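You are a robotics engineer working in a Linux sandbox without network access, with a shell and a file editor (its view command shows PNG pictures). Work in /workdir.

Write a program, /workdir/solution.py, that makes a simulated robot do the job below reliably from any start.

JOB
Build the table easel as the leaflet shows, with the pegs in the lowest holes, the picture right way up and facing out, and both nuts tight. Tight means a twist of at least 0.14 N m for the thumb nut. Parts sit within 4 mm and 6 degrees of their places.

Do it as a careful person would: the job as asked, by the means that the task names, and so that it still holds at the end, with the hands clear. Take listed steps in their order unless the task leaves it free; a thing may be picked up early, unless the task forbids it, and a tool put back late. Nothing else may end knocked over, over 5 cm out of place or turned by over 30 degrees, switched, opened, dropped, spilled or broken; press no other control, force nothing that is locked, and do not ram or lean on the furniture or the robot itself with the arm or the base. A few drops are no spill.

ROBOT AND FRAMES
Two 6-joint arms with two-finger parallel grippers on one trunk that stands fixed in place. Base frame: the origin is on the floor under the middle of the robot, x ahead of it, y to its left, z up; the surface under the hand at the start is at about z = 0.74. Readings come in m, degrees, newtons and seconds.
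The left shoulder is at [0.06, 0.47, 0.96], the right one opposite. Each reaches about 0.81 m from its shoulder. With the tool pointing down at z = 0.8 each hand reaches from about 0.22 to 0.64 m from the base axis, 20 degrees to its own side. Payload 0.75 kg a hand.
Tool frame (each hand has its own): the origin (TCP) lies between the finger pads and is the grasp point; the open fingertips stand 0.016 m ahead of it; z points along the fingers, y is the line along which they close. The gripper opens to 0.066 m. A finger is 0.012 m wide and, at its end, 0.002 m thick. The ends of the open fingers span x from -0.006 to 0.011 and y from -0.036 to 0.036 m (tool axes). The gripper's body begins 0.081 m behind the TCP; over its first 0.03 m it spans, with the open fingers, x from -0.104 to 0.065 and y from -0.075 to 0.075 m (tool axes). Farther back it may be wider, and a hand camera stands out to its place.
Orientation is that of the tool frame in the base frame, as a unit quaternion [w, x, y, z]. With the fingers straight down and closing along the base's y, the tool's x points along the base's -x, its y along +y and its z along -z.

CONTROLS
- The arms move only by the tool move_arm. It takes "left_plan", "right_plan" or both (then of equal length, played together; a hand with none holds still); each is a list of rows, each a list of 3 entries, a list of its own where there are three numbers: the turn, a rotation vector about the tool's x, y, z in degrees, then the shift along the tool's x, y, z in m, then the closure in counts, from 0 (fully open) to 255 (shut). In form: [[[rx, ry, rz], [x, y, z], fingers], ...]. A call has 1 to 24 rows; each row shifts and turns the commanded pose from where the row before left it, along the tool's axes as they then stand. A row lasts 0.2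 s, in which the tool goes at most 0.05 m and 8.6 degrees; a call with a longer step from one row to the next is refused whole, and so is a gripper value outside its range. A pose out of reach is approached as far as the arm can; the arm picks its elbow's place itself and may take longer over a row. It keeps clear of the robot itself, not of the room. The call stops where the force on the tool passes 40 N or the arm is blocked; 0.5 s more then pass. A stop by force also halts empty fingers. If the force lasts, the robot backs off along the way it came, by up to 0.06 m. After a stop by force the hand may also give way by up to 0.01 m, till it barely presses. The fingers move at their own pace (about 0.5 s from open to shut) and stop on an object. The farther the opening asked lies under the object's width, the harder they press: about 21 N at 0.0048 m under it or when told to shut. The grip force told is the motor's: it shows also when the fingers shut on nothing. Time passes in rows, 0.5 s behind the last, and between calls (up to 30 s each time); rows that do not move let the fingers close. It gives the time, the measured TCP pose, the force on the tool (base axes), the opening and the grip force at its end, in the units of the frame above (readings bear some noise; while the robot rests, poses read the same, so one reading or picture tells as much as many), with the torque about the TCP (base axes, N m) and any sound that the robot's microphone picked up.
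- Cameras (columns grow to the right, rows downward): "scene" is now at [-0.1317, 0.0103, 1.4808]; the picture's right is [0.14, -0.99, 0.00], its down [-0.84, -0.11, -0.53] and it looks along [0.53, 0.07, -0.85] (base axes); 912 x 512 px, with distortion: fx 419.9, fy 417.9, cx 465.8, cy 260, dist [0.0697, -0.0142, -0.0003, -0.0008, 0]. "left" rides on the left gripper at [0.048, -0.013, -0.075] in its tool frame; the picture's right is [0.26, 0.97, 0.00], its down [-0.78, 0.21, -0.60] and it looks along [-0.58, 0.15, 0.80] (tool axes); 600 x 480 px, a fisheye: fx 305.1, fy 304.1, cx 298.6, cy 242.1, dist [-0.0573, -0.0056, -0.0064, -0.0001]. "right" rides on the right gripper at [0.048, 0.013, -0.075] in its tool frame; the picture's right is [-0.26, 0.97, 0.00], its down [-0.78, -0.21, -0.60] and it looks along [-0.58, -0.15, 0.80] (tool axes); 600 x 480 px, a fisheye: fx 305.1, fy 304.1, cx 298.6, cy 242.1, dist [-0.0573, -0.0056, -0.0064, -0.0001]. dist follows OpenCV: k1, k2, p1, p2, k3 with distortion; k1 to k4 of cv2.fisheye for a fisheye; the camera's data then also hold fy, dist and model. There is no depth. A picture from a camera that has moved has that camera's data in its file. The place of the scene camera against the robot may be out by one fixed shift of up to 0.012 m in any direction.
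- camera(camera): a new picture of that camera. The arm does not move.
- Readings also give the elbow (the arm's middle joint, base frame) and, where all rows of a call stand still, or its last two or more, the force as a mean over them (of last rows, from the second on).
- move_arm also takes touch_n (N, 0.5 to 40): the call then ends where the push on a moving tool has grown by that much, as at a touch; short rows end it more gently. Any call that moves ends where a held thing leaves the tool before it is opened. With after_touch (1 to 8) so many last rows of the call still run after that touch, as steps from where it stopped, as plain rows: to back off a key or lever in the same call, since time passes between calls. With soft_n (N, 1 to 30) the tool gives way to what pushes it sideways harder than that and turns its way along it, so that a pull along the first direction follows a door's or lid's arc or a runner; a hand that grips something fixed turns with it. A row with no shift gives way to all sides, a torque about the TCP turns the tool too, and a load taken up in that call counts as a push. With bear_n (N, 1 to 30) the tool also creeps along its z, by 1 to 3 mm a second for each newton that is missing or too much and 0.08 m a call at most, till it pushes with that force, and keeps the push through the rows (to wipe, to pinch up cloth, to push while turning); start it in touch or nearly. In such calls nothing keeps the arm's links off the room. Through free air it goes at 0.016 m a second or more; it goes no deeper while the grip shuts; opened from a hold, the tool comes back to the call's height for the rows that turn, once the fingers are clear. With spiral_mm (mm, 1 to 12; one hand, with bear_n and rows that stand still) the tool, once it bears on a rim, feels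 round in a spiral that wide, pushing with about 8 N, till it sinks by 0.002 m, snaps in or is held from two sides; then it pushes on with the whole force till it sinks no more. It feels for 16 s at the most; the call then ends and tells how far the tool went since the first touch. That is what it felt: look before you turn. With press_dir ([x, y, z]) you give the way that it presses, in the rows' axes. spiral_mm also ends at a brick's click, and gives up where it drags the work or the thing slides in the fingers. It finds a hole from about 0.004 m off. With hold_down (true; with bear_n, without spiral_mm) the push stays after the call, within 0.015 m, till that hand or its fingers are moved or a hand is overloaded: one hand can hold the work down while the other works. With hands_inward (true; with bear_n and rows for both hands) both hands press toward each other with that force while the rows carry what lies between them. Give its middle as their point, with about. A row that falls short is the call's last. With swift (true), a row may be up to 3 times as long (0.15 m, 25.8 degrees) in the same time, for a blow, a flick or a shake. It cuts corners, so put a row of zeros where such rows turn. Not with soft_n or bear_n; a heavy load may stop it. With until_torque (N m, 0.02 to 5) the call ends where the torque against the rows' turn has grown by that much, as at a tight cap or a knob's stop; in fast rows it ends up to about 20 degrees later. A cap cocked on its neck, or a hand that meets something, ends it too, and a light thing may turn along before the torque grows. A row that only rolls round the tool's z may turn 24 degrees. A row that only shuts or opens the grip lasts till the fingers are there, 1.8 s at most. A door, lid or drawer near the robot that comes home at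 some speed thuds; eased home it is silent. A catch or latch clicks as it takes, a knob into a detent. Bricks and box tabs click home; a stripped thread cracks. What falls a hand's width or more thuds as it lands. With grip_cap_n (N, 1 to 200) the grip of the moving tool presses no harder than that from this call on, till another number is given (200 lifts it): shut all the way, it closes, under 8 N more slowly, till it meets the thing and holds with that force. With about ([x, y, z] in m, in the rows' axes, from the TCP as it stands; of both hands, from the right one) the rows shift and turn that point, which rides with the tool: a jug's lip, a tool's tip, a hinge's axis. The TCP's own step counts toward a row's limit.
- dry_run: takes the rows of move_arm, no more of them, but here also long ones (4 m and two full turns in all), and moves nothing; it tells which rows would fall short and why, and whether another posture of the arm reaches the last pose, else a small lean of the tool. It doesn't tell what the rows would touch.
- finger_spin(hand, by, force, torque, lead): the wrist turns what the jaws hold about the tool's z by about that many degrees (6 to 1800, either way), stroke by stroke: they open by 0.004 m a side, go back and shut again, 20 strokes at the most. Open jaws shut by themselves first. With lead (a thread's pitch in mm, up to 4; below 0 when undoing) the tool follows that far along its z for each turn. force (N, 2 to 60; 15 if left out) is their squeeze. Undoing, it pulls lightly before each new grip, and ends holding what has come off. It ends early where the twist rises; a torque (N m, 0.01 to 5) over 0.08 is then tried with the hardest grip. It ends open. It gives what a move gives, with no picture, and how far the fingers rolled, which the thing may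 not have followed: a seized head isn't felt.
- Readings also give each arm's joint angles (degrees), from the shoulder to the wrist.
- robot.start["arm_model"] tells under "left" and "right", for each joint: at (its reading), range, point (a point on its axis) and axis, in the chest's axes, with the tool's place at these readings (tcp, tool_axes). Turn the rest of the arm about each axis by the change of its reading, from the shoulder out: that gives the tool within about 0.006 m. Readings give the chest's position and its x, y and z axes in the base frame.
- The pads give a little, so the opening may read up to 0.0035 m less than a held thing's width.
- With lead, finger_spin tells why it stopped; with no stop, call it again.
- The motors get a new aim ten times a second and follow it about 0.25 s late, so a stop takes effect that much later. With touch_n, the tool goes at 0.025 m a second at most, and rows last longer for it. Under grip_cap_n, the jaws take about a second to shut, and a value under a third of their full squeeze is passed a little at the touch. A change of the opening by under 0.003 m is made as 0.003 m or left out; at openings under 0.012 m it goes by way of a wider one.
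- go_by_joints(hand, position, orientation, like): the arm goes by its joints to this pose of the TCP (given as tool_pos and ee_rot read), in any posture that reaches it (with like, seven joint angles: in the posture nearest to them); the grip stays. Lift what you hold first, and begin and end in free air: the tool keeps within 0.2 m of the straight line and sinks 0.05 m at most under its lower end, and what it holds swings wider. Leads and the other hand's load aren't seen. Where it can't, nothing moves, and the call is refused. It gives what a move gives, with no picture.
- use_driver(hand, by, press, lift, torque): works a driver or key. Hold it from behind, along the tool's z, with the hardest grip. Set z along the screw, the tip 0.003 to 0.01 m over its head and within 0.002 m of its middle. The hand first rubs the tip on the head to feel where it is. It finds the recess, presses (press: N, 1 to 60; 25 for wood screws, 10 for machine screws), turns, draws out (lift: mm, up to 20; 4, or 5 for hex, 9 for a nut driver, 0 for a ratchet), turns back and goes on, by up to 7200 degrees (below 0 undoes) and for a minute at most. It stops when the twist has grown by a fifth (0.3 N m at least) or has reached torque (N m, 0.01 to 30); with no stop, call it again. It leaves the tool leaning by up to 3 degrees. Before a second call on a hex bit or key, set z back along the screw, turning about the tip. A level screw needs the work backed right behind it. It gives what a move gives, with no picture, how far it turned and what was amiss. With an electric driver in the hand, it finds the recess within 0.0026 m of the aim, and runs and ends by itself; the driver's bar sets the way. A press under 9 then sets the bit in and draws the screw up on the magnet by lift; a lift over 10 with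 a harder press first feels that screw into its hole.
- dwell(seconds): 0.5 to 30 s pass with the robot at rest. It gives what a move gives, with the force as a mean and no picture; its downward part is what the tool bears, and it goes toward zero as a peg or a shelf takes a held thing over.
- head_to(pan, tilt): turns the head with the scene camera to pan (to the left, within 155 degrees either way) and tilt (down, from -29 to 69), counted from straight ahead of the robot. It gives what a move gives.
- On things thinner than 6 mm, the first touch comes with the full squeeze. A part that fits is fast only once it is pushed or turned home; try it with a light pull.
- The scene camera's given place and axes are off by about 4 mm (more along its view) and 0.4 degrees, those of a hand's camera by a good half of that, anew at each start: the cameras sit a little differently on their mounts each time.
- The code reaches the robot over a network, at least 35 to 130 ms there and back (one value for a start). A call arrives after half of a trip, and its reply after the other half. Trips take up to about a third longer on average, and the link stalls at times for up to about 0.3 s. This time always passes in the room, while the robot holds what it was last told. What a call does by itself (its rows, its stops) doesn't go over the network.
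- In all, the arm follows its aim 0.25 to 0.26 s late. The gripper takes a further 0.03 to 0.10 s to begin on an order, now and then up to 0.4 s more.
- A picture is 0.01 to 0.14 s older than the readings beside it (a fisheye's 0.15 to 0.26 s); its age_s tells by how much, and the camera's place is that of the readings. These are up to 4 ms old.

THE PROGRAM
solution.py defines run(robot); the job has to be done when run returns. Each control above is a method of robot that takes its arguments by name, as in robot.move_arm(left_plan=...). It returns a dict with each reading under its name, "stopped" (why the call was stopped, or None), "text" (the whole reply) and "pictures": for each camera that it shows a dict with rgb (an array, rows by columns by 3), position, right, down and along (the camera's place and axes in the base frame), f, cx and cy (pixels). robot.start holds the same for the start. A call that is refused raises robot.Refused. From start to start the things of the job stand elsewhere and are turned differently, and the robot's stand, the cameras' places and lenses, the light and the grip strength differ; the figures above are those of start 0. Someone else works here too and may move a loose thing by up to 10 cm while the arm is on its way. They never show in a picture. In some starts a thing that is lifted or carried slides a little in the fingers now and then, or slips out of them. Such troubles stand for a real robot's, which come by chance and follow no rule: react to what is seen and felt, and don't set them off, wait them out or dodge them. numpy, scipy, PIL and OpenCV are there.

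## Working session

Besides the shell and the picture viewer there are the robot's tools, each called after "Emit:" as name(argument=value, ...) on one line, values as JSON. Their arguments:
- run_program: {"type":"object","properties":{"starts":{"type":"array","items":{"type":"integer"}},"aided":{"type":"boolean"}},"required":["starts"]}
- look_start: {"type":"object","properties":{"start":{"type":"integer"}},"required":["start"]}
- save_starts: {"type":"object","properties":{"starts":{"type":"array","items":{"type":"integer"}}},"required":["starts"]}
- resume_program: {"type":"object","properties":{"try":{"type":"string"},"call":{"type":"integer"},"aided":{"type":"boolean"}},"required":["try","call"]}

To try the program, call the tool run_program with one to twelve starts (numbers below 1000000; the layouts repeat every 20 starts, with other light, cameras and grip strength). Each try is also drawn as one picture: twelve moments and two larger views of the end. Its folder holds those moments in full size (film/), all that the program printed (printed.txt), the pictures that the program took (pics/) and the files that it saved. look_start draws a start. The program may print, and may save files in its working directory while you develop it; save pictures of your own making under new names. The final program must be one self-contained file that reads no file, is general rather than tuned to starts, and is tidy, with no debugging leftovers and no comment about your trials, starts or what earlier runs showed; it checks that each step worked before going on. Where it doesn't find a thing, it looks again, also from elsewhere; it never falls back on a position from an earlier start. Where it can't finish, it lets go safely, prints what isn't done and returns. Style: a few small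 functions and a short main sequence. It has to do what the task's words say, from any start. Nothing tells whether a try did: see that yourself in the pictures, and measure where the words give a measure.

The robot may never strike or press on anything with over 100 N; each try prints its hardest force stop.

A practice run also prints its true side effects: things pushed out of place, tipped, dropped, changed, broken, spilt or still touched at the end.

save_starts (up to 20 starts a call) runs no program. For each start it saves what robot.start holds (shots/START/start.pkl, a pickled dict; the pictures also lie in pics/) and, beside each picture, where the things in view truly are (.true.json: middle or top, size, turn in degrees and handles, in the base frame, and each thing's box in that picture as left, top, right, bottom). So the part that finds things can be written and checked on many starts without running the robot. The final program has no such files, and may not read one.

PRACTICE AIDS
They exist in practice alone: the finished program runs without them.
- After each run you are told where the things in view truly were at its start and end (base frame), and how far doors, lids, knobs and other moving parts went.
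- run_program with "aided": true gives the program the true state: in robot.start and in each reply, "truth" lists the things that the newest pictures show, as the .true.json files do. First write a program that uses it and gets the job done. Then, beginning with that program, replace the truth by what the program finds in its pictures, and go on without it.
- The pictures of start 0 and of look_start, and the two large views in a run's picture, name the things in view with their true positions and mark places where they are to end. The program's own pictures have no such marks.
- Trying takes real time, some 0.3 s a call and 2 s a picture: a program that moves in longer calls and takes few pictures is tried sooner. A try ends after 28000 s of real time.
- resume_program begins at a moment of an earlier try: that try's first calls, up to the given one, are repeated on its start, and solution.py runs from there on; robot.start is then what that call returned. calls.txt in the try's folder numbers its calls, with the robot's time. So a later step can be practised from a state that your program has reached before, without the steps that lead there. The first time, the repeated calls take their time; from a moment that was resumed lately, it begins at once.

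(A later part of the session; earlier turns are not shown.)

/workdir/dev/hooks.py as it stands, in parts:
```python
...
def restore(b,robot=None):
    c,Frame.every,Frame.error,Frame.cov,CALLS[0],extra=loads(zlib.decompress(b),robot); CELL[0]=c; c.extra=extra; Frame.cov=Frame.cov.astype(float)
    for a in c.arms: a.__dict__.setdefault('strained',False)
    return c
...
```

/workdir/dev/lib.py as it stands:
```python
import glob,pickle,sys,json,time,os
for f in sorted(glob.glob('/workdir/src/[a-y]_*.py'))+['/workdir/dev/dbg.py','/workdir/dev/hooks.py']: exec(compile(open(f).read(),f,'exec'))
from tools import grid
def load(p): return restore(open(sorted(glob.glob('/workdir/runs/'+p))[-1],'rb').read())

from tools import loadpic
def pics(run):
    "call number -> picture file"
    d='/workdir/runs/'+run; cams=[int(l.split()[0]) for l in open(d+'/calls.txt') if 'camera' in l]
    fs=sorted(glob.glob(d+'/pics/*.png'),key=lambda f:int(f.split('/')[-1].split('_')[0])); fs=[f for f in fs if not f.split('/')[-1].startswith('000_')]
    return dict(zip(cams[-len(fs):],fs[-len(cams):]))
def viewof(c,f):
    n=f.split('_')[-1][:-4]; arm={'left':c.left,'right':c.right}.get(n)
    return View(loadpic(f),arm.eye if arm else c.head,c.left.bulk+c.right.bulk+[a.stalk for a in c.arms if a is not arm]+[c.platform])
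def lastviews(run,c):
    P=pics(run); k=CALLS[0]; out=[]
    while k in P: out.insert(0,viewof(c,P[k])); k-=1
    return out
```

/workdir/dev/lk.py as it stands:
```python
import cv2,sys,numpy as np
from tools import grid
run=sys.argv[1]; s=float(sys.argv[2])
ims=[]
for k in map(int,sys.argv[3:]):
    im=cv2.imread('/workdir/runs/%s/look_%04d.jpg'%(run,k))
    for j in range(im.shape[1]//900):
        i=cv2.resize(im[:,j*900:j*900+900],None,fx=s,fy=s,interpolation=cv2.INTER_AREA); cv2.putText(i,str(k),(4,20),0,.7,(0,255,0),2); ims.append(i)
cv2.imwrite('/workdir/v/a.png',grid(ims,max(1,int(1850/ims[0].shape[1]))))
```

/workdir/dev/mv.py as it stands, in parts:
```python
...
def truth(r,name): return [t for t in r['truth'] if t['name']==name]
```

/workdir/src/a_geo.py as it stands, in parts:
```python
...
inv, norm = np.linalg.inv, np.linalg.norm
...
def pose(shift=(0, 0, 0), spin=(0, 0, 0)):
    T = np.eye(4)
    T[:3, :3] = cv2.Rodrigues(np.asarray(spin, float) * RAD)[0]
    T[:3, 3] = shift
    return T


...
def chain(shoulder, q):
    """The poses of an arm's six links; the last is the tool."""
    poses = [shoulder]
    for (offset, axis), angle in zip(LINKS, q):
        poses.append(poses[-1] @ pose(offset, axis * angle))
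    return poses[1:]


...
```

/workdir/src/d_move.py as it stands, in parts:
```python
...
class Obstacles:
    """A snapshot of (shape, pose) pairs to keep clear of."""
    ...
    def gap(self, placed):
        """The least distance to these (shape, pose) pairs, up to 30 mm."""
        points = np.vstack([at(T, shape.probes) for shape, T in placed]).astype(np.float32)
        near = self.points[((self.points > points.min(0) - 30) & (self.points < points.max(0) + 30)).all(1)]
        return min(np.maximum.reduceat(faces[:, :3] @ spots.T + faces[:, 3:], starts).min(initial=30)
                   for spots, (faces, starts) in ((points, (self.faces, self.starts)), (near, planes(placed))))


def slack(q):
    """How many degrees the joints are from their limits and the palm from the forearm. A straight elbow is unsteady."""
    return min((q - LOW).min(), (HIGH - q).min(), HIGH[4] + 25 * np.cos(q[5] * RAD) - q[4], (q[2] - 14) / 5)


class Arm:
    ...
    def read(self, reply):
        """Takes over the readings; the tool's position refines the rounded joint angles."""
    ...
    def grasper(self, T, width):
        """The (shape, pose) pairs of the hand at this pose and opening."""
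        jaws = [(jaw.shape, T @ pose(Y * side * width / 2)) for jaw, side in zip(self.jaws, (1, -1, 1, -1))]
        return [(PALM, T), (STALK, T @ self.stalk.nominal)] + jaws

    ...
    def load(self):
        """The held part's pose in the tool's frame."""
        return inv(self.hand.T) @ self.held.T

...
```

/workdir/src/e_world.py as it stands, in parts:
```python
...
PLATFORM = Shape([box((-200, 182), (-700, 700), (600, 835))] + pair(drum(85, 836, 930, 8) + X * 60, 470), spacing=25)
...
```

```bash
cd /workdir; for s in 21 22 23 25 27 28 31 35 37; do echo "== $s"; grep -E "TROUBLE|in mount|plan (peg|ledge|clamp|rail|nut)|shove|swing" runs/031_start$s/log.txt | sed -e 's/array//g' -e 's/np.float64//g' | cut -c1-150; done
```

```text
== 21
[272 493s] plan peg0 14.3 [('left', ([-3.,  1.,  9.]), ([-0.8,  0.2, -0.5]))]
[351 610s] plan peg1 11.4 [('left', ([-4.,  1., 10.]), ([-0.9,  0.2, -0.3]))]
[414 710s] plan ledge 26.6 [('right', ([-10.,  -1.,   6.]), ([ 0. , -0.3, -1. ])), ('left', ([-10.,  27.,   8.]), ([ 0. , -1. , -0.3]))]
[585 1008s] plan clamp 13.1 [('right', ([ -8., -28.,   5.]), ([ 0. ,  0.7, -0.7]))]
[647 1102s] plan rail 12.3 [('right', ([0., 2., 5.]), ([ 0. ,  0.7, -0.7]))]
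[702 1190s] plan nut0 22.7 [('left', ([-2., -2.,  9.]), ([-0.6, -0.6, -0.5]))]
[755 1276s] swing right 127.5 lean 36
[1073 1780s] plan nut1 14.4 [('left', ([-2., -2.,  8.]), ([-0.5, -0.5, -0.7]))]
[1080 1796s] TROUBLE it is not where it was
[1118 1862s] plan nut1 14.9 [('left', ([2., 2., 8.]), ([ 0.5,  0.5, -0.7]))]
[1162 1931s] swing left 97.5 lean 54
== 22
[262 464s] TROUBLE the left arm fell short: stopped in row 12 (left hand): the held thing left the tool; the commanded pose is now the measured one
[358 602s] plan peg0 20.3 [('left', ([-3.,  0.,  8.]), ([-0.7,  0. , -0.7]))]
[443 714s] plan peg1 12.6 [('left', ([-4.,  1., 10.]), ([-0.9,  0.2, -0.3]))]
[455 738s] TROUBLE it is not where it was
[473 776s] plan peg1 11.8 [('left', ([-3.,  2.,  9.]), ([-0.8,  0.5, -0.4]))]
[484 803s] TROUBLE it is not where it was
[504 845s] plan peg1 11.8 [('left', ([-3.,  2.,  9.]), ([-0.8,  0.5, -0.4]))]
[517 879s] TROUBLE it is not where it was
[536 913s] plan peg1 12.0 [('left', ([-3.,  2.,  9.]), ([-0.8,  0.5, -0.4]))]
[602 1008s] plan ledge 32.4 [('right', ([-10.,  15.,   6.]), ([ 0.,  0., -1.])), ('left', ([-10.,  72.,   8.]), ([ 0. , -1. , -0.3]))]
[762 1265s] plan clamp 13.3 [('right', ([ -8., -28.,   5.]), ([ 0. ,  0.7, -0.7]))]
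[823 1360s] plan rail 10.6 [('right', ([ 0., -2.,  5.]), ([ 0. , -0.7, -0.7]))]
[876 1441s] plan nut0 19.4 [('left', ([-1., -3.,  9.]), ([-0.2, -0.8, -0.6]))]
[884 1464s] TROUBLE it is not where it was
[925 1550s] plan nut0 22.6 [('left', ([-3., -2.,  9.]), ([-0.7, -0.4, -0.6]))]
[973 1624s] swing right 142.5 lean 24
[1267 2125s] plan nut1 14.9 [('left', ([1., 3., 8.]), ([ 0.2,  0.6, -0.7]))]
[1271 2139s] TROUBLE no free way for the left arm
[1291 2186s] plan nut1 15.1 [('left', ([1., 3., 8.]), ([ 0.2,  0.6, -0.7]))]
[1368 2291s] swing left 97.5 lean 42
== 23
[309 586s] plan peg0 15.9 [('left', ([-3.,  1.,  9.]), ([-0.8,  0.2, -0.6]))]
[387 683s] plan peg1 11.5 [('left', ([-4.,  1.,  9.]), ([-0.9,  0.2, -0.4]))]
[443 764s] plan ledge 23.4 [('right', ([-10., -73.,   7.]), ([ 0. ,  0.7, -0.7]))]
[524 876s] in mount: it binds h 187.0
[525 879s] TROUBLE it binds
[542 912s] plan ledge 12.6 [('right', ([-11., -73.,   6.]), ([ 0. ,  0.6, -0.8]))]
[660 1071s] in mount: it binds h 0.6
[661 1075s] TROUBLE it binds
[721 1172s] plan clamp 14.9 [('right', ([ -8., -13.,   5.]), ([ 0. ,  0.8, -0.6]))]
[784 1260s] plan rail 15.8 [('right', ([  0., -12.,   5.]), ([ 0. ,  0.8, -0.6]))]
[842 1352s] plan nut0 25.1 [('left', ([0., 0., 7.]), ([ 0.,  0., -1.])), ('right', ([ 2.,  3., 11.]), ([ 0.5,  0.9, -0.1]))]
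[912 1463s] swing right 105.0 lean 42
[1255 1966s] shove canvas 5.999244727287514 right (([0.04, 1.  , 0.01]), ([-0.27,  0.  ,  0.96]))
[1317 2084s] plan nut1 13.2 [('left', ([1., 4., 9.]), ([ 0.2,  0.9, -0.4]))]
[1375 2162s] swing left 75.0 lean 54
== 25
[324 597s] plan peg0 18.2 [('left', ([-3.,  0.,  9.]), ([-0.8,  0. , -0.6]))]
[398 692s] plan peg1 13.6 [('left', ([-4.,  0., 10.]), ([-1. ,  0. , -0.3]))]
[459 788s] plan ledge 29.9 [('right', ([-10.,   0.,   6.]), ([ 0.,  0., -1.])), ('left', ([-10.,  87.,   8.]), ([ 0. , -1. , -0.3]))]
[584 993s] TROUBLE the fingers do not get at it
[673 1129s] plan clamp 28.1 [('right', ([-8.,  1.,  4.]), ([ 0. ,  0.3, -1. ])), ('left', ([-8., 72.,  6.]), ([ 0. , -1. , -0.3]))]
[766 1288s] plan rail 27.3 [('right', ([-0., -1.,  4.]), ([-0. , -0.3, -1. ])), ('left', ([  0., -67.,   6.]), ([ 0. ,  1. , -0.3]))]
[844 1434s] plan nut0 25.7 [('left', ([0., 0., 7.]), ([ 0.,  0., -1.])), ('right', ([ 3.,  2., 11.]), ([ 0.9,  0.5, -0. ]))]
[863 1472s] TROUBLE the left arm fell short: stopped in row 9 (left hand): the held thing left the tool; the commanded pose is now the measured one
[878 1495s] plan nut0 25.6 [('left', ([ 0., -0.,  7.]), ([ 0.1, -0. , -1. ])), ('right', ([ 1.,  4., 11.]), ([ 0.3,  1. , -0. ]))]
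[950 1608s] swing right 97.5 lean 60
[1352 2201s] plan nut1 20.1 [('left', ([2., 2., 9.]), ([ 0.6,  0.6, -0.5]))]
[1397 2273s] swing left 60.0 lean 66
== 27
[276 487s] plan peg0 18.3 [('left', ([-3.,  1.,  9.]), ([-0.8,  0.2, -0.6]))]
[353 586s] plan peg1 12.1 [('left', ([-3., -3.,  9.]), ([-0.7, -0.7, -0.4]))]
[410 670s] plan ledge 29.2 [('right', ([-10.,  15.,   6.]), ([ 0.,  0., -1.])), ('left', ([-10.,  87.,   8.]), ([ 0. , -1. , -0.3]))]
[578 946s] plan clamp 26.1 [('right', ([ -8., -27.,   5.]), ([ 0. ,  0.9, -0.5]))]
[636 1038s] plan rail 21.0 [('right', ([  0., -67.,   5.]), ([ 0. ,  0.9, -0.5]))]
[695 1128s] plan nut0 25.9 [('left', ([0., 0., 7.]), ([ 0.,  0., -1.])), ('right', ([-0., -4., 11.]), ([-0., -1., -0.]))]
[768 1259s] swing right 90.0 lean 54
[1161 1827s] shove canvas 5.999874905680961 right (([0.05, 1.  , 0.02]), ([-0.44,  0.  ,  0.9 ]))
[1225 1958s] plan nut1 18.0 [('left', ([-1., -3.,  9.]), ([-0.2, -0.8, -0.6]))]
[1292 2055s] swing left 67.5 lean 66
== 28
[254 474s] plan peg0 22.7 [('left', ([-4.,  0., 10.]), ([-1. ,  0. , -0.3]))]
[341 601s] plan peg1 12.2 [('left', ([-3.,  2.,  9.]), ([-0.8,  0.5, -0.4]))]
[408 707s] plan ledge 29.6 [('right', ([-10.,  15.,   6.]), ([ 0.,  0., -1.])), ('left', ([-10.,  42.,   8.]), ([ 0. , -1. , -0.3]))]
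[418 745s] TROUBLE the right arm fell short: out of reach
[437 780s] plan ledge 29.9 [('right', ([-10.,  30.,   6.]), ([ 0.,  0., -1.])), ('left', ([-10.,  87.,   8.]), ([ 0. , -0.9, -0.4]))]
[446 815s] TROUBLE the right arm fell short: out of reach
[465 849s] plan ledge 31.4 [('right', ([-11.,   0.,   7.]), ([-0.1,  0. , -1. ])), ('left', ([-10.,  72.,   8.]), ([ 0. , -0.9, -0.4]))]
[481 891s] TROUBLE the right arm fell short: stopped in row 9 (right hand): the held thing left the tool; the commanded pose is now the measured one
[498 926s] plan ledge 29.7 [('right', ([-10.,  15.,   6.]), ([ 0.,  0., -1.])), ('left', ([-10.,  42.,   8.]), ([ 0. , -0.9, -0.4]))]
[509 968s] TROUBLE the right arm fell short: out of reach
[528 1002s] plan ledge 30.3 [('right', ([-10.,  15.,   6.]), ([ 0.,  0., -1.])), ('left', ([-10.,  87.,   8.]), ([ 0. , -1. , -0.3]))]
[540 1038s] TROUBLE the right arm fell short: out of reach
[559 1073s] plan ledge 31.4 [('right', ([-11.,   0.,   7.]), ([-0.1,  0. , -1. ])), ('left', ([-10.,  42.,   8.]), ([ 0. , -0.9, -0.4]))]
[722 1349s] plan clamp 14.6 [('right', ([ -8., -13.,   5.]), ([ 0. ,  0.7, -0.7]))]
[779 1438s] plan rail 11.3 [('right', ([ 0., -2.,  5.]), ([ 0. , -0.7, -0.7]))]
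[829 1516s] plan nut0 15.1 [('left', ([1., 3., 8.]), ([ 0.2,  0.7, -0.7]))]
[876 1591s] swing right 142.5 lean 42
[1173 2073s] plan nut1 12.9 [('left', ([-1., -2.,  8.]), ([-0.3, -0.6, -0.7]))]
[1227 2158s] swing left 127.5 lean 36
== 31
[284 488s] plan peg0 18.5 [('left', ([-3.,  1.,  9.]), ([-0.8,  0.2, -0.6]))]
[358 583s] plan peg1 11.9 [('left', ([-3., -3.,  9.]), ([-0.7, -0.7, -0.4]))]
[422 671s] plan ledge 28.9 [('right', ([-10.,   0.,   6.]), ([ 0.,  0., -1.])), ('left', ([-10.,  87.,   8.]), ([ 0. , -1. , -0.3]))]
[604 957s] plan clamp 27.5 [('right', ([-8.,  2.,  4.]), ([ 0. ,  0.5, -0.9])), ('left', ([-8., 72.,  6.]), ([ 0. , -1. , -0.3]))]
[704 1133s] plan rail 27.4 [('right', ([0., 2., 5.]), ([ 0. ,  0.7, -0.7])), ('left', ([ 0., 67.,  6.]), ([-0. , -1. , -0.3]))]
[795 1286s] plan nut0 27.2 [('left', ([0., 0., 7.]), ([ 0.,  0., -1.])), ('right', ([-4.,  0., 11.]), ([-1. ,  0. , -0.1]))]
[875 1403s] swing right 97.5 lean 60
[1283 1959s] plan nut1 16.9 [('left', ([3., 2., 9.]), ([ 0.7,  0.4, -0.5]))]
[1333 2037s] swing left 60.0 lean 66
== 35
[300 553s] plan peg0 16.7 [('left', ([-3.,  0.,  9.]), ([-0.8,  0. , -0.6]))]
[376 652s] in mount: the left arm does not reach h 8.5
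[377 656s] TROUBLE the left arm does not reach
[391 681s] TROUBLE no grasp serves
[426 757s] plan peg0 1007.7 [('left', ([-3., -2., 11.]), ([-0.9, -0.5, -0. ]))]
[446 795s] TROUBLE it has to be laid elsewhere first
[459 824s] TROUBLE no grasp serves
[495 893s] plan peg0 19.5 [('left', ([-3., -2.,  9.]), ([-0.8, -0.4, -0.5]))]
[549 975s] in mount: it has turned in the fingers h 28.4
[550 976s] TROUBLE it has turned in the fingers
[567 1006s] TROUBLE no grasp serves
[602 1077s] plan peg0 19.3 [('left', ([-3., -2.,  9.]), ([-0.8, -0.4, -0.5]))]
[687 1185s] plan peg1 11.6 [('left', ([-4.,  1.,  9.]), ([-0.9,  0.2, -0.4]))]
[752 1282s] plan ledge 23.5 [('right', ([-10., -73.,   7.]), ([ 0. ,  0.7, -0.7]))]
[900 1492s] plan clamp 13.8 [('right', ([ -8., -28.,   5.]), ([ 0. ,  0.7, -0.7]))]
[959 1577s] plan rail 14.4 [('right', ([ 0., 12.,  5.]), ([-0. , -0.8, -0.6]))]
[1011 1659s] plan nut0 25.9 [('left', ([ 0., -0.,  7.]), ([ 0.1, -0.1, -1. ])), ('right', ([-3., -3., 11.]), ([-0.7, -0.7, -0. ]))]
[1087 1786s] swing right 127.5 lean 48
[1413 2294s] plan nut1 10.9 [('left', ([ 4., -0., 10.]), ([ 1. , -0. , -0.2]))]
[1459 2363s] swing left 90.0 lean 60
== 37
[296 579s] plan peg0 14.3 [('left', ([-3.,  1.,  9.]), ([-0.8,  0.2, -0.6]))]
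[385 692s] plan peg1 11.5 [('left', ([-4.,  1., 10.]), ([-0.9,  0.2, -0.3]))]
[471 811s] plan ledge 27.4 [('right', ([-10., -16.,   6.]), ([ 0. , -0.3, -1. ])), ('left', ([-10.,  27.,   8.]), ([ 0. , -1. , -0.3]))]
[634 1070s] plan clamp 13.2 [('right', ([ -8., -28.,   5.]), ([ 0. ,  0.7, -0.7]))]
[642 1090s] TROUBLE it is not where it was
[691 1210s] plan clamp 21.6 [('right', ([ -8., -44.,   4.]), ([ 0. ,  0.5, -0.9]))]
[756 1324s] plan rail 12.7 [('right', ([ 0., -2.,  5.]), ([ 0. , -0.7, -0.7]))]
[810 1413s] plan nut0 25.3 [('left', ([-0.,  0.,  7.]), ([-0.1,  0. , -1. ])), ('right', ([ 0.,  4., 11.]), ([ 0.,  1., -0.]))]
[884 1531s] swing right 120.0 lean 36
[1228 2074s] plan nut1 14.7 [('left', ([0., 3., 9.]), ([ 0. ,  0.8, -0.6]))]
[1281 2150s] swing left 97.5 lean 54
```

```bash
cd /workdir; awk '{n=substr($1,2)+0; if (n>=300 && n<=392) print}' runs/031_start35/log.txt | sed -e 's/array//g' | cut -c1-150;  awk '{n=substr($1,2)+0; if (n>=495 && n<=551) print}' runs/031_start35/log.txt | grep -v look | sed -e 's/array//g' | cut -c1-150; echo; awk '{n=substr($1,2)+0; if ((n>=291 && n<=371)||(n>=484 && n<=560)) print}' runs/031_start33/log.txt | grep -v look| sed -e 's/array//g' | cut -c1-150
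```

```text
[300 553s] look ['l', 'r'] base 0.90 pot 0.78 up0 0.97 up1 0.86
[300 553s] final -0.0 [-0.24 -0.19  0.  ] [ 0.08  0.54 -0.68] base [29.99 -0.42 -0.01  0.    0.04 -0.03]
[300 553s] ===== peg0 Mon Dec 28 14:53:24 2026 cpu 120 rss 304
[300 553s] plan peg0 16.7 [('left', ([-3.,  0.,  9.]), ([-0.8,  0. , -0.6]))]
[308 573s] look ['l'] peg0 0.84
[311 576s] look ['l'] peg0 0.82
[317 582s] look ['l'] peg0 0.83
[327 606s] look ['l', 'r'] base 0.83 pot 0.80 up0 0.93 up1 0.92 peg0 0.79
[327 606s]    seen 38.4 [ 2.04 -2.15] [ 0.78 -1.5   0.4 ] base [29.93 -0.18 -0.05]
[331 609s] look ['l', 'r'] base 0.84 pot 0.83 up0 0.92 up1 0.90 peg0 0.76
[331 609s]    seen 29.3 [1.77 0.84] [-0.44 -0.6   0.5 ] base [30.08 -0.09 -0.08]
[334 614s]    at 28.2 [-0.64  0.09]
[335 614s]    fk 23.7 [ 0.31 -2.12]
[338 615s] look ['l', 'r'] base 0.84 pot 0.83 up0 0.91 up1 0.88 peg0 0.81
[338 615s]    seen 24.3 [-0.03 -1.01] [-0.27 -1.3  -0.12] base [30.32 -0.19 -0.04]
[338 615s]    at 24.3 [-0.03 -1.01]
[339 618s]    fk 23.7 [-5.23  0.06]
[342 619s] look ['l', 'r'] base 0.83 pot 0.76 up0 0.91 up1 0.90 peg0 0.68
[342 619s]    seen 24.7 [-3.43  3.64] [  4.5  -11.87  -1.13] base [30.2  -0.31  0.01]
[348 627s]    at 27.1 [ 0.23 -0.28]
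[349 628s]    fk 23.9 [-5.13 -2.3 ]
[352 628s] look ['l', 'r'] base 0.76 pot 0.85 up0 0.90 up1 0.90 peg0 0.82
[352 628s]    seen 23.3 [0.01 0.58] [ 4.   -6.6  -1.48] base [30.13 -0.24  0.06]
[352 628s]    at 23.3 [0.01 0.58]
[353 632s]    fk 21.3 [-0.84 -0.1 ]
[356 632s] look ['l', 'r'] base 0.78 pot 0.89 up0 0.90 up1 0.88 peg0 0.85
[356 632s]    seen 21.5 [0.53 0.52] [ 4.83 -8.02 -1.74] base [30.08 -0.15  0.07]
[357 635s]    fk 19.3 [-2.81 -1.45]
[360 636s] look ['l', 'r'] base 0.78 pot 0.79 up0 0.88 up1 0.90 peg0 0.81
[360 636s]    seen 20.3 [0.39 0.5 ] [ 3.95 -8.92 -2.85] base [30.22  0.03  0.06]
[361 639s]    fk 16.2 [-0.61 -0.46]
[364 640s] look ['l', 'r'] base 0.78 pot 0.80 up0 0.92 up1 0.82 peg0 0.82
[364 640s]    seen 15.9 [0.54 0.16] [ 0.14 -0.4  -2.83] base [30.11  0.03  0.07]
[365 643s]    fk 10.3 [-3.89 -4.07]
[368 644s] look ['l', 'r'] base 0.81 pot 0.78 up0 0.92 up1 0.85 peg0 0.76
[368 644s]    seen 14.6 [1.41 0.68] [ 3.75 -5.94 -3.17] base [31.09 -0.44  0.32]
[369 647s]    fk 11.8 [-1.92 -0.48]
[372 648s] look ['l', 'r'] base 0.83 pot 0.81 up0 0.90 up1 0.65 peg0 0.83
[372 648s]    seen 12.3 [0.19 0.3 ] [ 2.01 -3.1  -3.45] base [31.39 -0.41  0.34]
[373 651s]    fk 9.0 [2.31 0.53]
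[376 652s] look ['l', 'r'] base 0.79 pot 0.80 up0 0.94 up1 0.60 peg0 0.79
[376 652s]    seen 8.5 [-0.4  0.1] [-1.04  3.08 -3.47] base [31.2  -0.29  0.38]
[376 652s] in mount: the left arm does not reach h 8.5
[377 656s] TROUBLE the left arm does not reach
[389 673s] look ['l', 'r'] peg0 0.79
[391 681s] TROUBLE no grasp serves
[495 893s] plan peg0 19.5 [('left', ([-3., -2.,  9.]), ([-0.8, -0.4, -0.5]))]
[525 951s]    seen 40.9 [ 8.23 -0.04] [ 2.88 -5.06  1.67] base [12.26  0.04 -3.98]
[531 957s]    seen 30.8 [-1.57  0.13] [ 0.08  0.25 -0.54] base [12.37  0.21 -3.95]
[533 960s]    at 27.9 [ 0.55 -0.64]
[534 961s]    fk 23.2 [-3.41 -4.04]
[537 962s]    seen 24.2 [ 2.36 -4.07] [ 1.46 -4.63 -3.18] base [12.75  0.17 -3.94]
[544 970s]    at 28.3 [-0.49 -0.28]
[545 971s]    fk 23.5 [-7.04 -1.34]
[548 972s]    seen 24.2 [-1.27  2.57] [  7.24 -10.22  -1.99] base [12.51  0.18 -3.9 ]
[549 975s] in mount: it has turned in the fingers h 28.4
[550 976s] TROUBLE it has turned in the fingers

[291 514s] final 0.2 [-0.08 -0.21  0.  ] [ 0.04  0.36 -0.56] base [29.84 -0.15  0.18 -0.05  0.06 -0.16]
[291 514s] ===== peg0 Mon Dec 28 14:52:59 2026 cpu 117 rss 295
[291 514s] plan peg0 18.6 [('left', ([-3.,  1.,  9.]), ([-0.8,  0.2, -0.6]))]
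[320 568s]    seen 39.3 [-5.35  2.08] [ 1.98 -1.28 -0.31] base [29.86 -0.25  0.01]
[326 573s]    seen 29.1 [-0.8   0.84] [ 0.96 -0.08 -0.35] base [29.97 -0.21  0.  ]
[330 578s]    at 27.7 [-0.21  0.16]
[331 579s]    fk 22.1 [-3.15 -1.32]
[334 580s]    seen 23.0 [-3.34 -2.27] [-0.39  0.11 -1.08] base [30.23 -0.08  0.07]
[337 584s]    at 27.2 [-0.36  0.61]
[338 585s]    fk 23.4 [-1.26 -0.95]
[341 586s]    seen 24.1 [1.18 2.24] [ 6.03 -6.01 -1.29] base [30.28 -0.05  0.07]
[348 594s]    at 27.7 [0.41 0.23]
[349 594s]    fk 22.9 [-3.88 -1.3 ]
[352 595s]    seen 23.3 [-3.59 -1.41] [ 0.63 -1.32 -1.06] base [30.56 -0.07  0.14]
[356 600s]    at 27.6 [-0.76  0.38]
[357 601s]    fk 23.3 [-3.49 -2.17]
[360 602s]    seen 24.6 [-0.8  1.1] [ 5.48 -5.66 -1.12] base [30.63 -0.08  0.15]
[360 602s]    at 24.6 [-0.8  1.1]
[361 605s]    fk 22.5 [-1.55 -1.18]
[364 606s]    seen 23.5 [ 0.73 -0.35] [ 8.29 -9.21 -1.34] base [30.86 -0.08  0.2 ]
[364 606s]    at 23.5 [ 0.73 -0.35]
[365 609s]    fk 21.6 [-2.53 -0.61]
[368 610s]    seen 22.8 [0.59 2.9 ] [ 14.85 -14.89  -2.6 ] base [31.04 -0.07  0.24]
[369 612s] in mount: it has turned in the fingers h 25.5
[370 614s] TROUBLE it has turned in the fingers
[484 836s] plan peg0 25.1 [('left', ([-3., -2.,  9.]), ([-0.7, -0.4, -0.6]))]
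[512 889s]    seen 38.6 [ 6.86 -1.22] [ 1.53 -1.53  1.05] base [30.98 -0.12  0.23]
[518 894s]    seen 29.4 [-0.81  0.54] [ 0.71  0.15 -0.02] base [31.06 -0.08  0.25]
[522 900s]    at 27.7 [-0.52  0.26]
[523 902s]    fk 22.7 [-3.24 -1.32]
[526 903s]    seen 22.6 [-3.13 -1.59] [-0.68 -0.15 -0.38] base [31.1  -0.03  0.25]
[528 906s]    at 27.2 [-0.51  0.22]
[529 907s]    fk 23.2 [-1.84 -1.71]
[532 908s]    seen 24.2 [1.91 3.83] [ 9.84 -8.25  1.3 ] base [31.33  0.06  0.24]
[539 916s]    at 27.7 [0.42 0.28]
[540 917s]    fk 23.2 [-4.8  -1.28]
[543 918s]    seen 23.2 [-0.6   0.79] [ 5.91 -8.64 -1.73] base [31.48  0.08  0.27]
[543 918s]    at 23.2 [-0.6   0.79]
[544 921s]    fk 19.3 [-1.98 -0.07]
[547 922s]    seen 19.8 [0.41 1.77] [ 11.16 -13.25  -4.38] base [31.54  0.08  0.27]
[548 924s]    fk 17.0 [-3.76 -1.7 ]
[551 925s]    seen 16.6 [0.29 1.91] [ 4.71 -5.17 -6.67] base [31.58  0.13  0.34]
[552 928s]    fk 12.5 [-4.25 -3.33]
[555 929s]    seen 16.0 [0.07 2.02] [ 6.75 -6.66 -5.41] base [34.22 -0.41  0.85]
[556 932s]    fk 12.0 [5.1  1.17]
[559 932s]    seen 12.0 [3.05 0.12] [-2.25  3.35 -6.29] base [34.23 -0.51  1.  ]
[559 932s] in mount: the left arm does not reach h 12.0
[560 936s] TROUBLE the left arm does not reach
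```

```bash
cd /workdir; ls runs/026_start1 | grep -v -E "^(look|pre|snap)_"; cat runs/026_start1/printed.txt | tail -12 | cut -c1-300; python - <<'E'
import pickle,numpy as np,glob
for d in sorted(glob.glob('/workdir/runs/0[23]*/truth.pkl')):
    T=pickle.load(open(d,'rb')); B=[(np.array(p['centre'])*1000,p['yaw']) for _,_,_,th in T for p in th if p['name']=='easel base']
    if B and np.linalg.norm(B[-1][0]-B[0][0])>20: print(d,B[0],B[-1])
E
```

```text
calls.txt
film
film.png
log.txt
moves.pkl
pics
printed.txt
solution.py
truth.pkl
    shove(cell, peg, np.array([-4.5, 0, 18]), -Z)
    ~~~~~^^^^^^^^^^^^^^^^^^^^^^^^^^^^^^^^^^^^^^^^
  File "solution.py", line 1319, in shove
    stir(cell, cell.arms, part, 0.3 + 1.5 * np.r_[abs(way), FLAT])
    ~~~~^^^^^^^^^^^^^^^^^^^^^^^^^^^^^^^^^^^^^^^^^^^^^^^^^^^^^^^^^^
  File "solution.py", line 1128, in stir
    if sight(cell, arms, part, sigma, *groups, *posts)[0] < 0.45:
       ~~~~~^^^^^^^^^^^^^^^^^^^^^^^^^^^^^^^^^^^^^^^^^^
  File "solution.py", line 981, in sight
    raise Trouble("it is not where it was")
<run_path>.Trouble: it is not where it was

/workdir/runs/026_start0/truth.pkl (array([369.,  50., 776.]), -90.0) (array([383.,  79., 776.]), -79.0)
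/workdir/runs/026_start1/truth.pkl (array([419., -50., 776.]), -90.0) (array([479., -40., 776.]), -90.0)
/workdir/runs/026_start15/truth.pkl (array([469., -50., 776.]), -90.0) (array([467., -29., 776.]), -90.0)
/workdir/runs/026_start17/truth.pkl (array([419., -50., 776.]), -90.0) (array([444., -49., 776.]), -83.0)
/workdir/runs/026_start5/truth.pkl (array([519., -50., 776.]), -90.0) (array([553., -64., 776.]), -82.0)
/workdir/runs/030_start10/truth.pkl (array([419.,  50., 776.]), -90.0) (array([440.,  47., 776.]), -86.0)
/workdir/runs/030_start12/truth.pkl (array([519.,   0., 776.]), -90.0) (array([545.,  10., 776.]), -98.0)
/workdir/runs/030_start16/truth.pkl (array([519., -50., 776.]), -90.0) (array([549., -39., 776.]), -82.0)
/workdir/runs/030_start19/truth.pkl (array([369.,   0., 776.]), -90.0) (array([330.,  16., 776.]), -97.0)
/workdir/runs/030_start4/truth.pkl (array([469.,   0., 776.]), -90.0) (array([ 490., -180.,  776.]), -84.0)
/workdir/runs/031_start33/truth.pkl (array([519., -50., 776.]), -90.0) (array([543., -61., 776.]), -84.0)
```

View /workdir/start0/pics/000_scene.png

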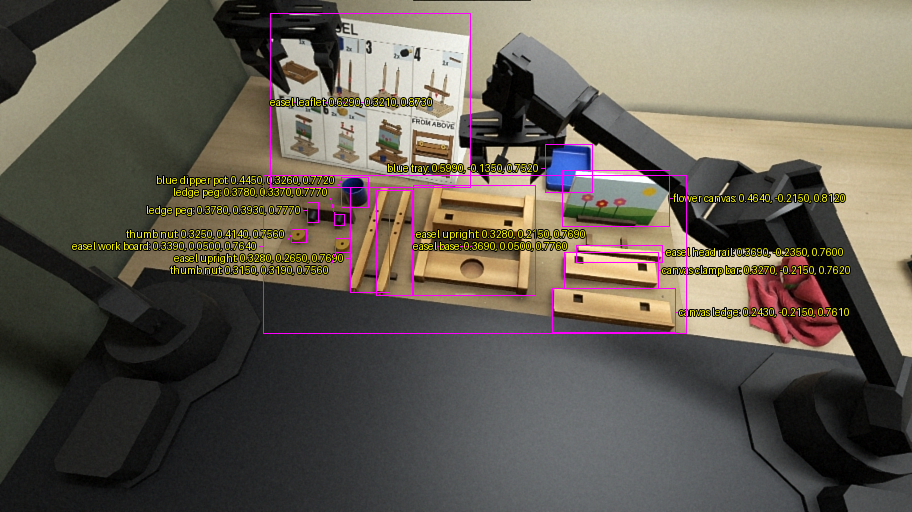

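```bash
cd /workdir/dev; export OMP_NUM_THREADS=1; cat > z32.py <<'E'
exec(open("lib.py").read())
for run,ks in (('031_start35',(340,374,546)),('031_start33',(332,366,557)),('031_start27',(320,340)),('031_start21',(320,340)),('031_start28',(300,330))):
    fs=sorted(glob.glob('/workdir/runs/%s/pre_*.pkl'%run))
    for k in ks:
        f=min(fs,key=lambda f:abs(int(f[-8:-4])-k)); c=restore(open(f,'rb').read()); a=c.left
        print(run,f[-8:-4],a.q.round(),'slack %.1f'%slack(a.q),'z',a.hand.T[:3,2],'bias',a.bias)
tr=Obstacles([(PLATFORM,pose())])
for f in sorted(glob.glob('/workdir/runs/031_start28/snap_*_trouble.pkl')):
    c=restore(open(f,'rb').read()); a=c.right; T=chain(a.mount,a.q)[-1]
    print(f[-20:],a.width,T[:3,3],T[:3,2],T[:3,1],'est',a.hand.T[:3,3],'read gaps',[round(float(tr.gap([p])),1) for p in a.grasper(T,a.width)],'est gaps',[round(float(tr.gap([p])),1) for p in a.grasper(a.hand.T,a.width)])
E
python z32.py; grep -n -B3 -A0 "" /workdir/runs/031_start28/calls.txt | sed -n '415,419p' | cut -c1-600
```

```text
031_start35 0340 [-62.  56.  52.  26.  37.  95.] slack 7.5 z [ 0.51 -0.39 -0.77] bias [ 1.73  0.1  -0.02 -2.23  0.38 -2.15]
031_start35 0374 [-56.  63.  34.   2.  50. 116.] slack 2.9 z [ 0.32 -0.45 -0.84] bias [ 1.73  0.09 -0.02 -2.24  0.38 -2.14]
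031_start35 0546 [-56.  55.  49. -10.  43. 127.] slack 7.0 z [ 0.19 -0.51 -0.84] bias [ 1.72  0.08 -0.03 -2.24  0.39 -2.14]
031_start33 0332 [-55.  58.  51.  15.  23. 101.] slack 7.4 z [ 0.5  -0.55 -0.67] bias [ 0.47 -0.47 -0.44 -1.05  1.39 -3.99]
031_start33 0366 [-52.  61.  45. -13.  28. 127.] slack 5.1 z [ 0.35 -0.64 -0.69] bias [ 0.46 -0.5  -0.42 -1.05  1.39 -3.99]
031_start33 0557 [-50.  64.  37. -13.  36. 130.] slack 2.3 z [ 0.33 -0.62 -0.71] bias [ 0.46 -0.53 -0.41 -1.07  1.39 -3.99]
031_start27 0322 [-54.  58.  50.  12.  25.  94.] slack 7.3 z [ 0.51 -0.55 -0.66] bias [-0.65  0.17 -0.13  2.37 -0.96  1.76]
031_start27 0338 [-52.  61.  45.   9.  26.  97.] slack 5.3 z [ 0.52 -0.56 -0.65] bias [-0.66  0.18 -0.14  2.37 -0.95  1.75]
031_start21 0320 [-61.  50.  59.  11.  36.  97.] slack 9.1 z [ 0.39 -0.43 -0.81] bias [-0.53  0.17 -0.15  2.47  0.2   1.86]
031_start21 0340 [-60.  54.  53.   8.  39. 100.] slack 7.8 z [ 0.39 -0.43 -0.82] bias [-0.53  0.16 -0.15  2.47  0.2   1.86]
031_start28 0298 [-58.  39.  79. -20.  34. 130.] slack 13.0 z [ 0.1  -0.49 -0.86] bias [ 0.15 -0.16  0.02  1.92  0.53 -0.04]
031_start28 0330 [-55.  41.  75. -22.  35. 132.] slack 12.3 z [ 0.11 -0.51 -0.85] bias [ 0.15 -0.17  0.03  1.91  0.53 -0.04]
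snap_418_trouble.pkl 66.0 [ 239.83 -247.24  794.73] [ 0.07  0.01 -1.  ] [ 1.   -0.    0.07] est [ 251.25 -251.81  795.87] read gaps [28.2, 30.0, 30.0, -2.9, 30.0, -4.9] est gaps [30.0, 30.0, 30.0, 8.4, 30.0, 7.3]
snap_446_trouble.pkl 66.0 [ 238.75 -234.04  800.21] [ 0.06  0.01 -1.  ] [ 1.   -0.01  0.06] est [ 249.95 -238.28  801.6 ] read gaps [30.0, 30.0, 30.0, -1.7, 30.0, -0.5] est gaps [30.0, 30.0, 30.0, 9.3, 30.0, 8.0]
snap_481_trouble.pkl 0.0 [ 244.61 -257.52  802.07] [-0.06  0.01 -1.  ] [-1.    0.01  0.06] est [ 254.23 -258.58  804.48] read gaps [30.0, 30.0, 30.0, 30.0, 30.0, 30.0] est gaps [30.0, 30.0, 30.0, 30.0, 30.0, 30.0]
snap_509_trouble.pkl 66.0 [ 239.55 -248.36  798.41] [ 0.06  0.02 -1.  ] [ 1.   -0.02  0.06] est [ 250.75 -252.41  799.58] read gaps [30.0, 30.0, 30.0, -2.5, 30.0, -2.5] est gaps [30.0, 30.0, 30.0, 10.2, 30.0, 8.8]
snap_540_trouble.pkl 66.0 [ 240.76 -242.66  783.18] [ 0.04  0.03 -1.  ] [-1.    0.01 -0.04] est [ 251.4  -245.63  784.28] read gaps [18.4, 30.0, -1.2, 30.0, -4.3, 30.0] est gaps [23.8, 30.0, 11.5, 30.0, 8.9, 30.0]
415:415 742.4 s move_arm
416:416 743.2 s move_arm
417:417 743.4 s camera
418:418 745.4 s move_arm
419:419 746.3 s go_by_joints
```

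```bash
cd /workdir; p(){ awk -v a=$2 -v b=$3 '{n=substr($1,2)+0; if (n>=a && n<=b) print}' runs/031_start$1/log.txt | sed -e 's/array//g' | cut -c1-150; echo; }; p 22 443 545; p 22 1262 1292; p 34 420 461 | grep -v look; p 23 470 526 | grep -v look;  p 23 620 722 | grep -v look; p 25 570 590; cd dev; python lk.py 031_start22 0.68 $(ls ../runs/031_start22/look_04[5-9]* ../runs/031_start22/look_05[01]* | sed -e 's/.*look_0//' -e 's/.jpg//' | head -8)
```

```text
[443 714s] look ['l', 'r'] base 0.88 pot 0.85 up0 0.88 up1 0.87 peg0 0.74
[443 714s] final 0.7 [0.1  0.53 0.  ] [ 0.26 -1.81  0.28] base [33.15 -1.06  0.09 -0.01 -0.05  0.59]
[443 714s] ===== peg1 Mon Dec 28 15:00:02 2026 cpu 172 rss 302
[443 714s] plan peg1 12.6 [('left', ([-4.,  1., 10.]), ([-0.9,  0.2, -0.3]))]
[452 736s] look ['l'] peg1 0.56
[455 738s] look ['l'] peg1 0.31
[455 738s] TROUBLE it is not where it was
[473 776s] look ['l', 'r'] peg1 0.67
[473 776s] plan peg1 11.8 [('left', ([-3.,  2.,  9.]), ([-0.8,  0.5, -0.4]))]
[481 800s] look ['l'] peg1 0.42
[484 803s] look ['l'] peg1 0.40
[484 803s] TROUBLE it is not where it was
[504 845s] look ['l', 'r'] peg1 0.81
[504 845s] plan peg1 11.8 [('left', ([-3.,  2.,  9.]), ([-0.8,  0.5, -0.4]))]
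[514 876s] look ['l'] peg1 0.42
[517 879s] look ['l'] peg1 0.38
[517 879s] TROUBLE it is not where it was
[536 913s] look ['l', 'r'] peg1 0.70
[536 913s] plan peg1 12.0 [('left', ([-3.,  2.,  9.]), ([-0.8,  0.5, -0.4]))]
[544 936s] look ['l'] peg1 0.48

[1267 2125s] look ['l', 'r'] base 0.83 easel 0.88 up0 0.80 up1 0.81 canvas 0.78
[1267 2125s] canvas [-2.22  0.92 -1.2   0.61  3.14 -0.01] meadow 0.4
[1267 2125s] ===== nut1 Mon Dec 28 15:34:24 2026 cpu 397 rss 302
[1267 2125s] plan nut1 14.9 [('left', ([1., 3., 8.]), ([ 0.2,  0.6, -0.7]))]
[1271 2139s] TROUBLE no free way for the left arm
[1291 2186s] look ['l', 'r'] nut1 0.92
[1291 2186s] plan nut1 15.1 [('left', ([1., 3., 8.]), ([ 0.2,  0.6, -0.7]))]

[423 755s]    at 200.0 [0.03 0.88]
[424 756s]    fk 192.8 [0.96 1.27]
[427 756s]    seen 191.5 [0.75 0.73] [ 0.27 -0.21 -0.57] base [33.19 -1.06  0.89]
[428 759s]    fk 185.4 [0.96 0.68]
[431 760s]    seen 184.1 [1.18 0.57] [ 0.65 -0.    0.15] base [33.18 -1.21  0.88]
[432 762s]    fk 177.4 [ 0.36 -1.07]
[435 763s]    seen 177.5 [ 0.77 -0.64] [-0.72 -0.17 -0.57] base [33.15 -1.39  0.86]
[436 766s]    fk 177.8 [ 1.53 -0.68]
[439 767s]    seen 176.1 [ 1.65 -0.23] [ 1.06 -1.34  0.03] base [32.85 -1.06  0.85]
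[440 770s]    fk 174.4 [ 1.09 -0.11]
[443 771s]    seen 175.9 [ 1.55 -0.1 ] [ 1.01 -0.27 -0.15] base [32.97 -1.11  0.88]
[444 773s]    fk 176.0 [ 0.29 -0.81]
[447 774s]    seen 175.8 [ 1.27 -0.17] [ 0.9  -0.17 -0.25] base [33.33 -0.96  0.89]
[448 777s]    fk 175.8 [0.08 0.34]
[451 777s]    seen 175.9 [ 0.63 -0.04] [ 1.02 -0.21 -0.16] base [33.28 -1.04  0.84]
[452 780s]    fk 175.6 [-0.82 -0.33]
[455 781s]    seen 175.7 [0.03 0.22] [ 1.   -0.58  0.01] base [33.29 -1.23  0.84]
[456 783s]    fk 175.6 [-0.35  0.67]
[459 784s]    seen 175.7 [-1.55  0.25] [ 1.05 -0.71 -0.54] base [33.36 -1.13  0.88]
[459 784s] in mount: it binds h 175.7
[460 788s] TROUBLE it binds

[474 831s]    seen 224.4 [0.97 0.46] [-0.72  0.96 -0.01] base [32.84 -1.69  0.67]
[482 838s]    seen 203.0 [ 1.75 -0.97] [-0.52 -0.75  0.61] base [32.92 -1.58  0.59]
[488 844s]    at 197.8 [-0.   -0.73]
[489 845s]    fk 191.1 [-0.11 -0.34]
[492 846s]    seen 191.0 [ 0.35 -0.64] [-0.14 -0.25  0.95] base [32.82 -1.37  0.57]
[493 849s]    fk 180.7 [-0.93  0.38]
[496 850s]    seen 180.4 [-3.5  0.8] [-0.49  0.1   1.84] base [32.78 -1.46  0.57]
[497 854s]    fk 173.3 [-2.42  0.53]
[500 854s]    seen 173.8 [-2.68  0.52] [ 1.12 -0.42  0.89] base [32.82 -1.44  0.59]
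[501 857s]    fk 156.2 [1.51 1.3 ]
[504 858s]    seen 165.7 [0.19 1.45] [ 8.36 -1.3   0.73] base [32.81 -1.29  0.62]
[505 861s]    fk 169.3 [-0.03 -1.08]
[508 862s]    seen 169.4 [0.38 0.62] [ 7.02 -1.54  0.79] base [32.76 -1.27  0.54]
[509 864s]    fk 173.6 [-0.11 -0.5 ]
[512 865s]    seen 173.9 [ 0.52 -0.38] [ 7.48 -1.33  0.94] base [32.8  -1.35  0.52]
[513 868s]    fk 178.1 [ 0.15 -0.27]
[516 869s]    seen 178.7 [0.23 0.08] [ 7.35 -1.57  0.96] base [32.7  -1.44  0.52]
[517 871s]    fk 181.1 [-0.16 -0.9 ]
[520 872s]    seen 181.3 [-0.17 -0.08] [ 7.2  -1.49  0.92] base [32.7  -1.47  0.49]
[521 875s]    fk 186.8 [-0.03  0.39]
[524 876s]    seen 187.0 [0.19 1.1 ] [ 7.35 -1.43  0.66] base [32.67 -1.44  0.52]
[524 876s] in mount: it binds h 187.0
[525 879s] TROUBLE it binds

[632 1048s]    seen 36.7 [-16.97  -0.68] [ 0.73 -0.39  0.72] base [33.11 -2.03  0.58]
[637 1053s]    seen 14.3 [ 0.8  -0.23] [-0.31  0.23 -0.19] base [33.03 -2.07  0.61]
[638 1055s]    at 11.5 [0.47 0.67]
[639 1056s]    fk 5.1 [-0.96  1.18]
[642 1057s]    seen 3.6 [-0.77  0.3 ] [-0.44 -0.25 -0.15] base [33.   -2.18  0.61]
[651 1064s]    seen 3.1 [ 0.87 -0.36] [-0.5  -0.38 -0.09] base [33.03 -1.95  0.63]
[657 1070s]    fk -1.2 [-0.24  0.23]
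[660 1071s]    seen 0.6 [ 9.57 -0.54] [ 0.35 -0.82 -5.74] base [33.04 -2.08  0.6 ]
[660 1071s] in mount: it binds h 0.6
[661 1075s] TROUBLE it binds
[682 1132s] plan canvas 6.9 [('right', ([  0., -75., 110.]), ([-0. ,  0.9, -0.5]))]
[692 1145s]    seen 33.7 [-18.83  -0.27] [-0.08  0.32  1.04] base [32.96 -2.03  0.69]
[697 1150s]    seen 13.3 [1.11 0.07] [-0.08  0.41 -0.18] base [33.18 -2.06  0.63]
[698 1153s]    at 11.9 [0.51 0.21]
[699 1154s]    fk 4.8 [0.56 1.23]
[702 1154s]    seen 2.9 [0.44 0.63] [-0.55 -0.22 -0.06] base [33.06 -2.02  0.61]
[709 1160s]    seen 5.1 [0.66 0.13] [-0.45 -0.1  -0.07] base [33.12 -2.17  0.66]
[721 1172s] final -1.2 [-1.5 -0.2 -0. ] [ 0.04  1.02 -0.04] base [33.07 -2.02  0.01 -0.01 -0.03  0.6 ]
[721 1172s] ===== clamp Mon Dec 28 15:11:55 2026 cpu 265 rss 328
[721 1172s] plan clamp 14.9 [('right', ([ -8., -13.,   5.]), ([ 0. ,  0.8, -0.6]))]

[574 982s] look ['r'] canvas 0.78
[578 986s] look ['r'] canvas 0.75
[584 993s] TROUBLE the fingers do not get at it
```

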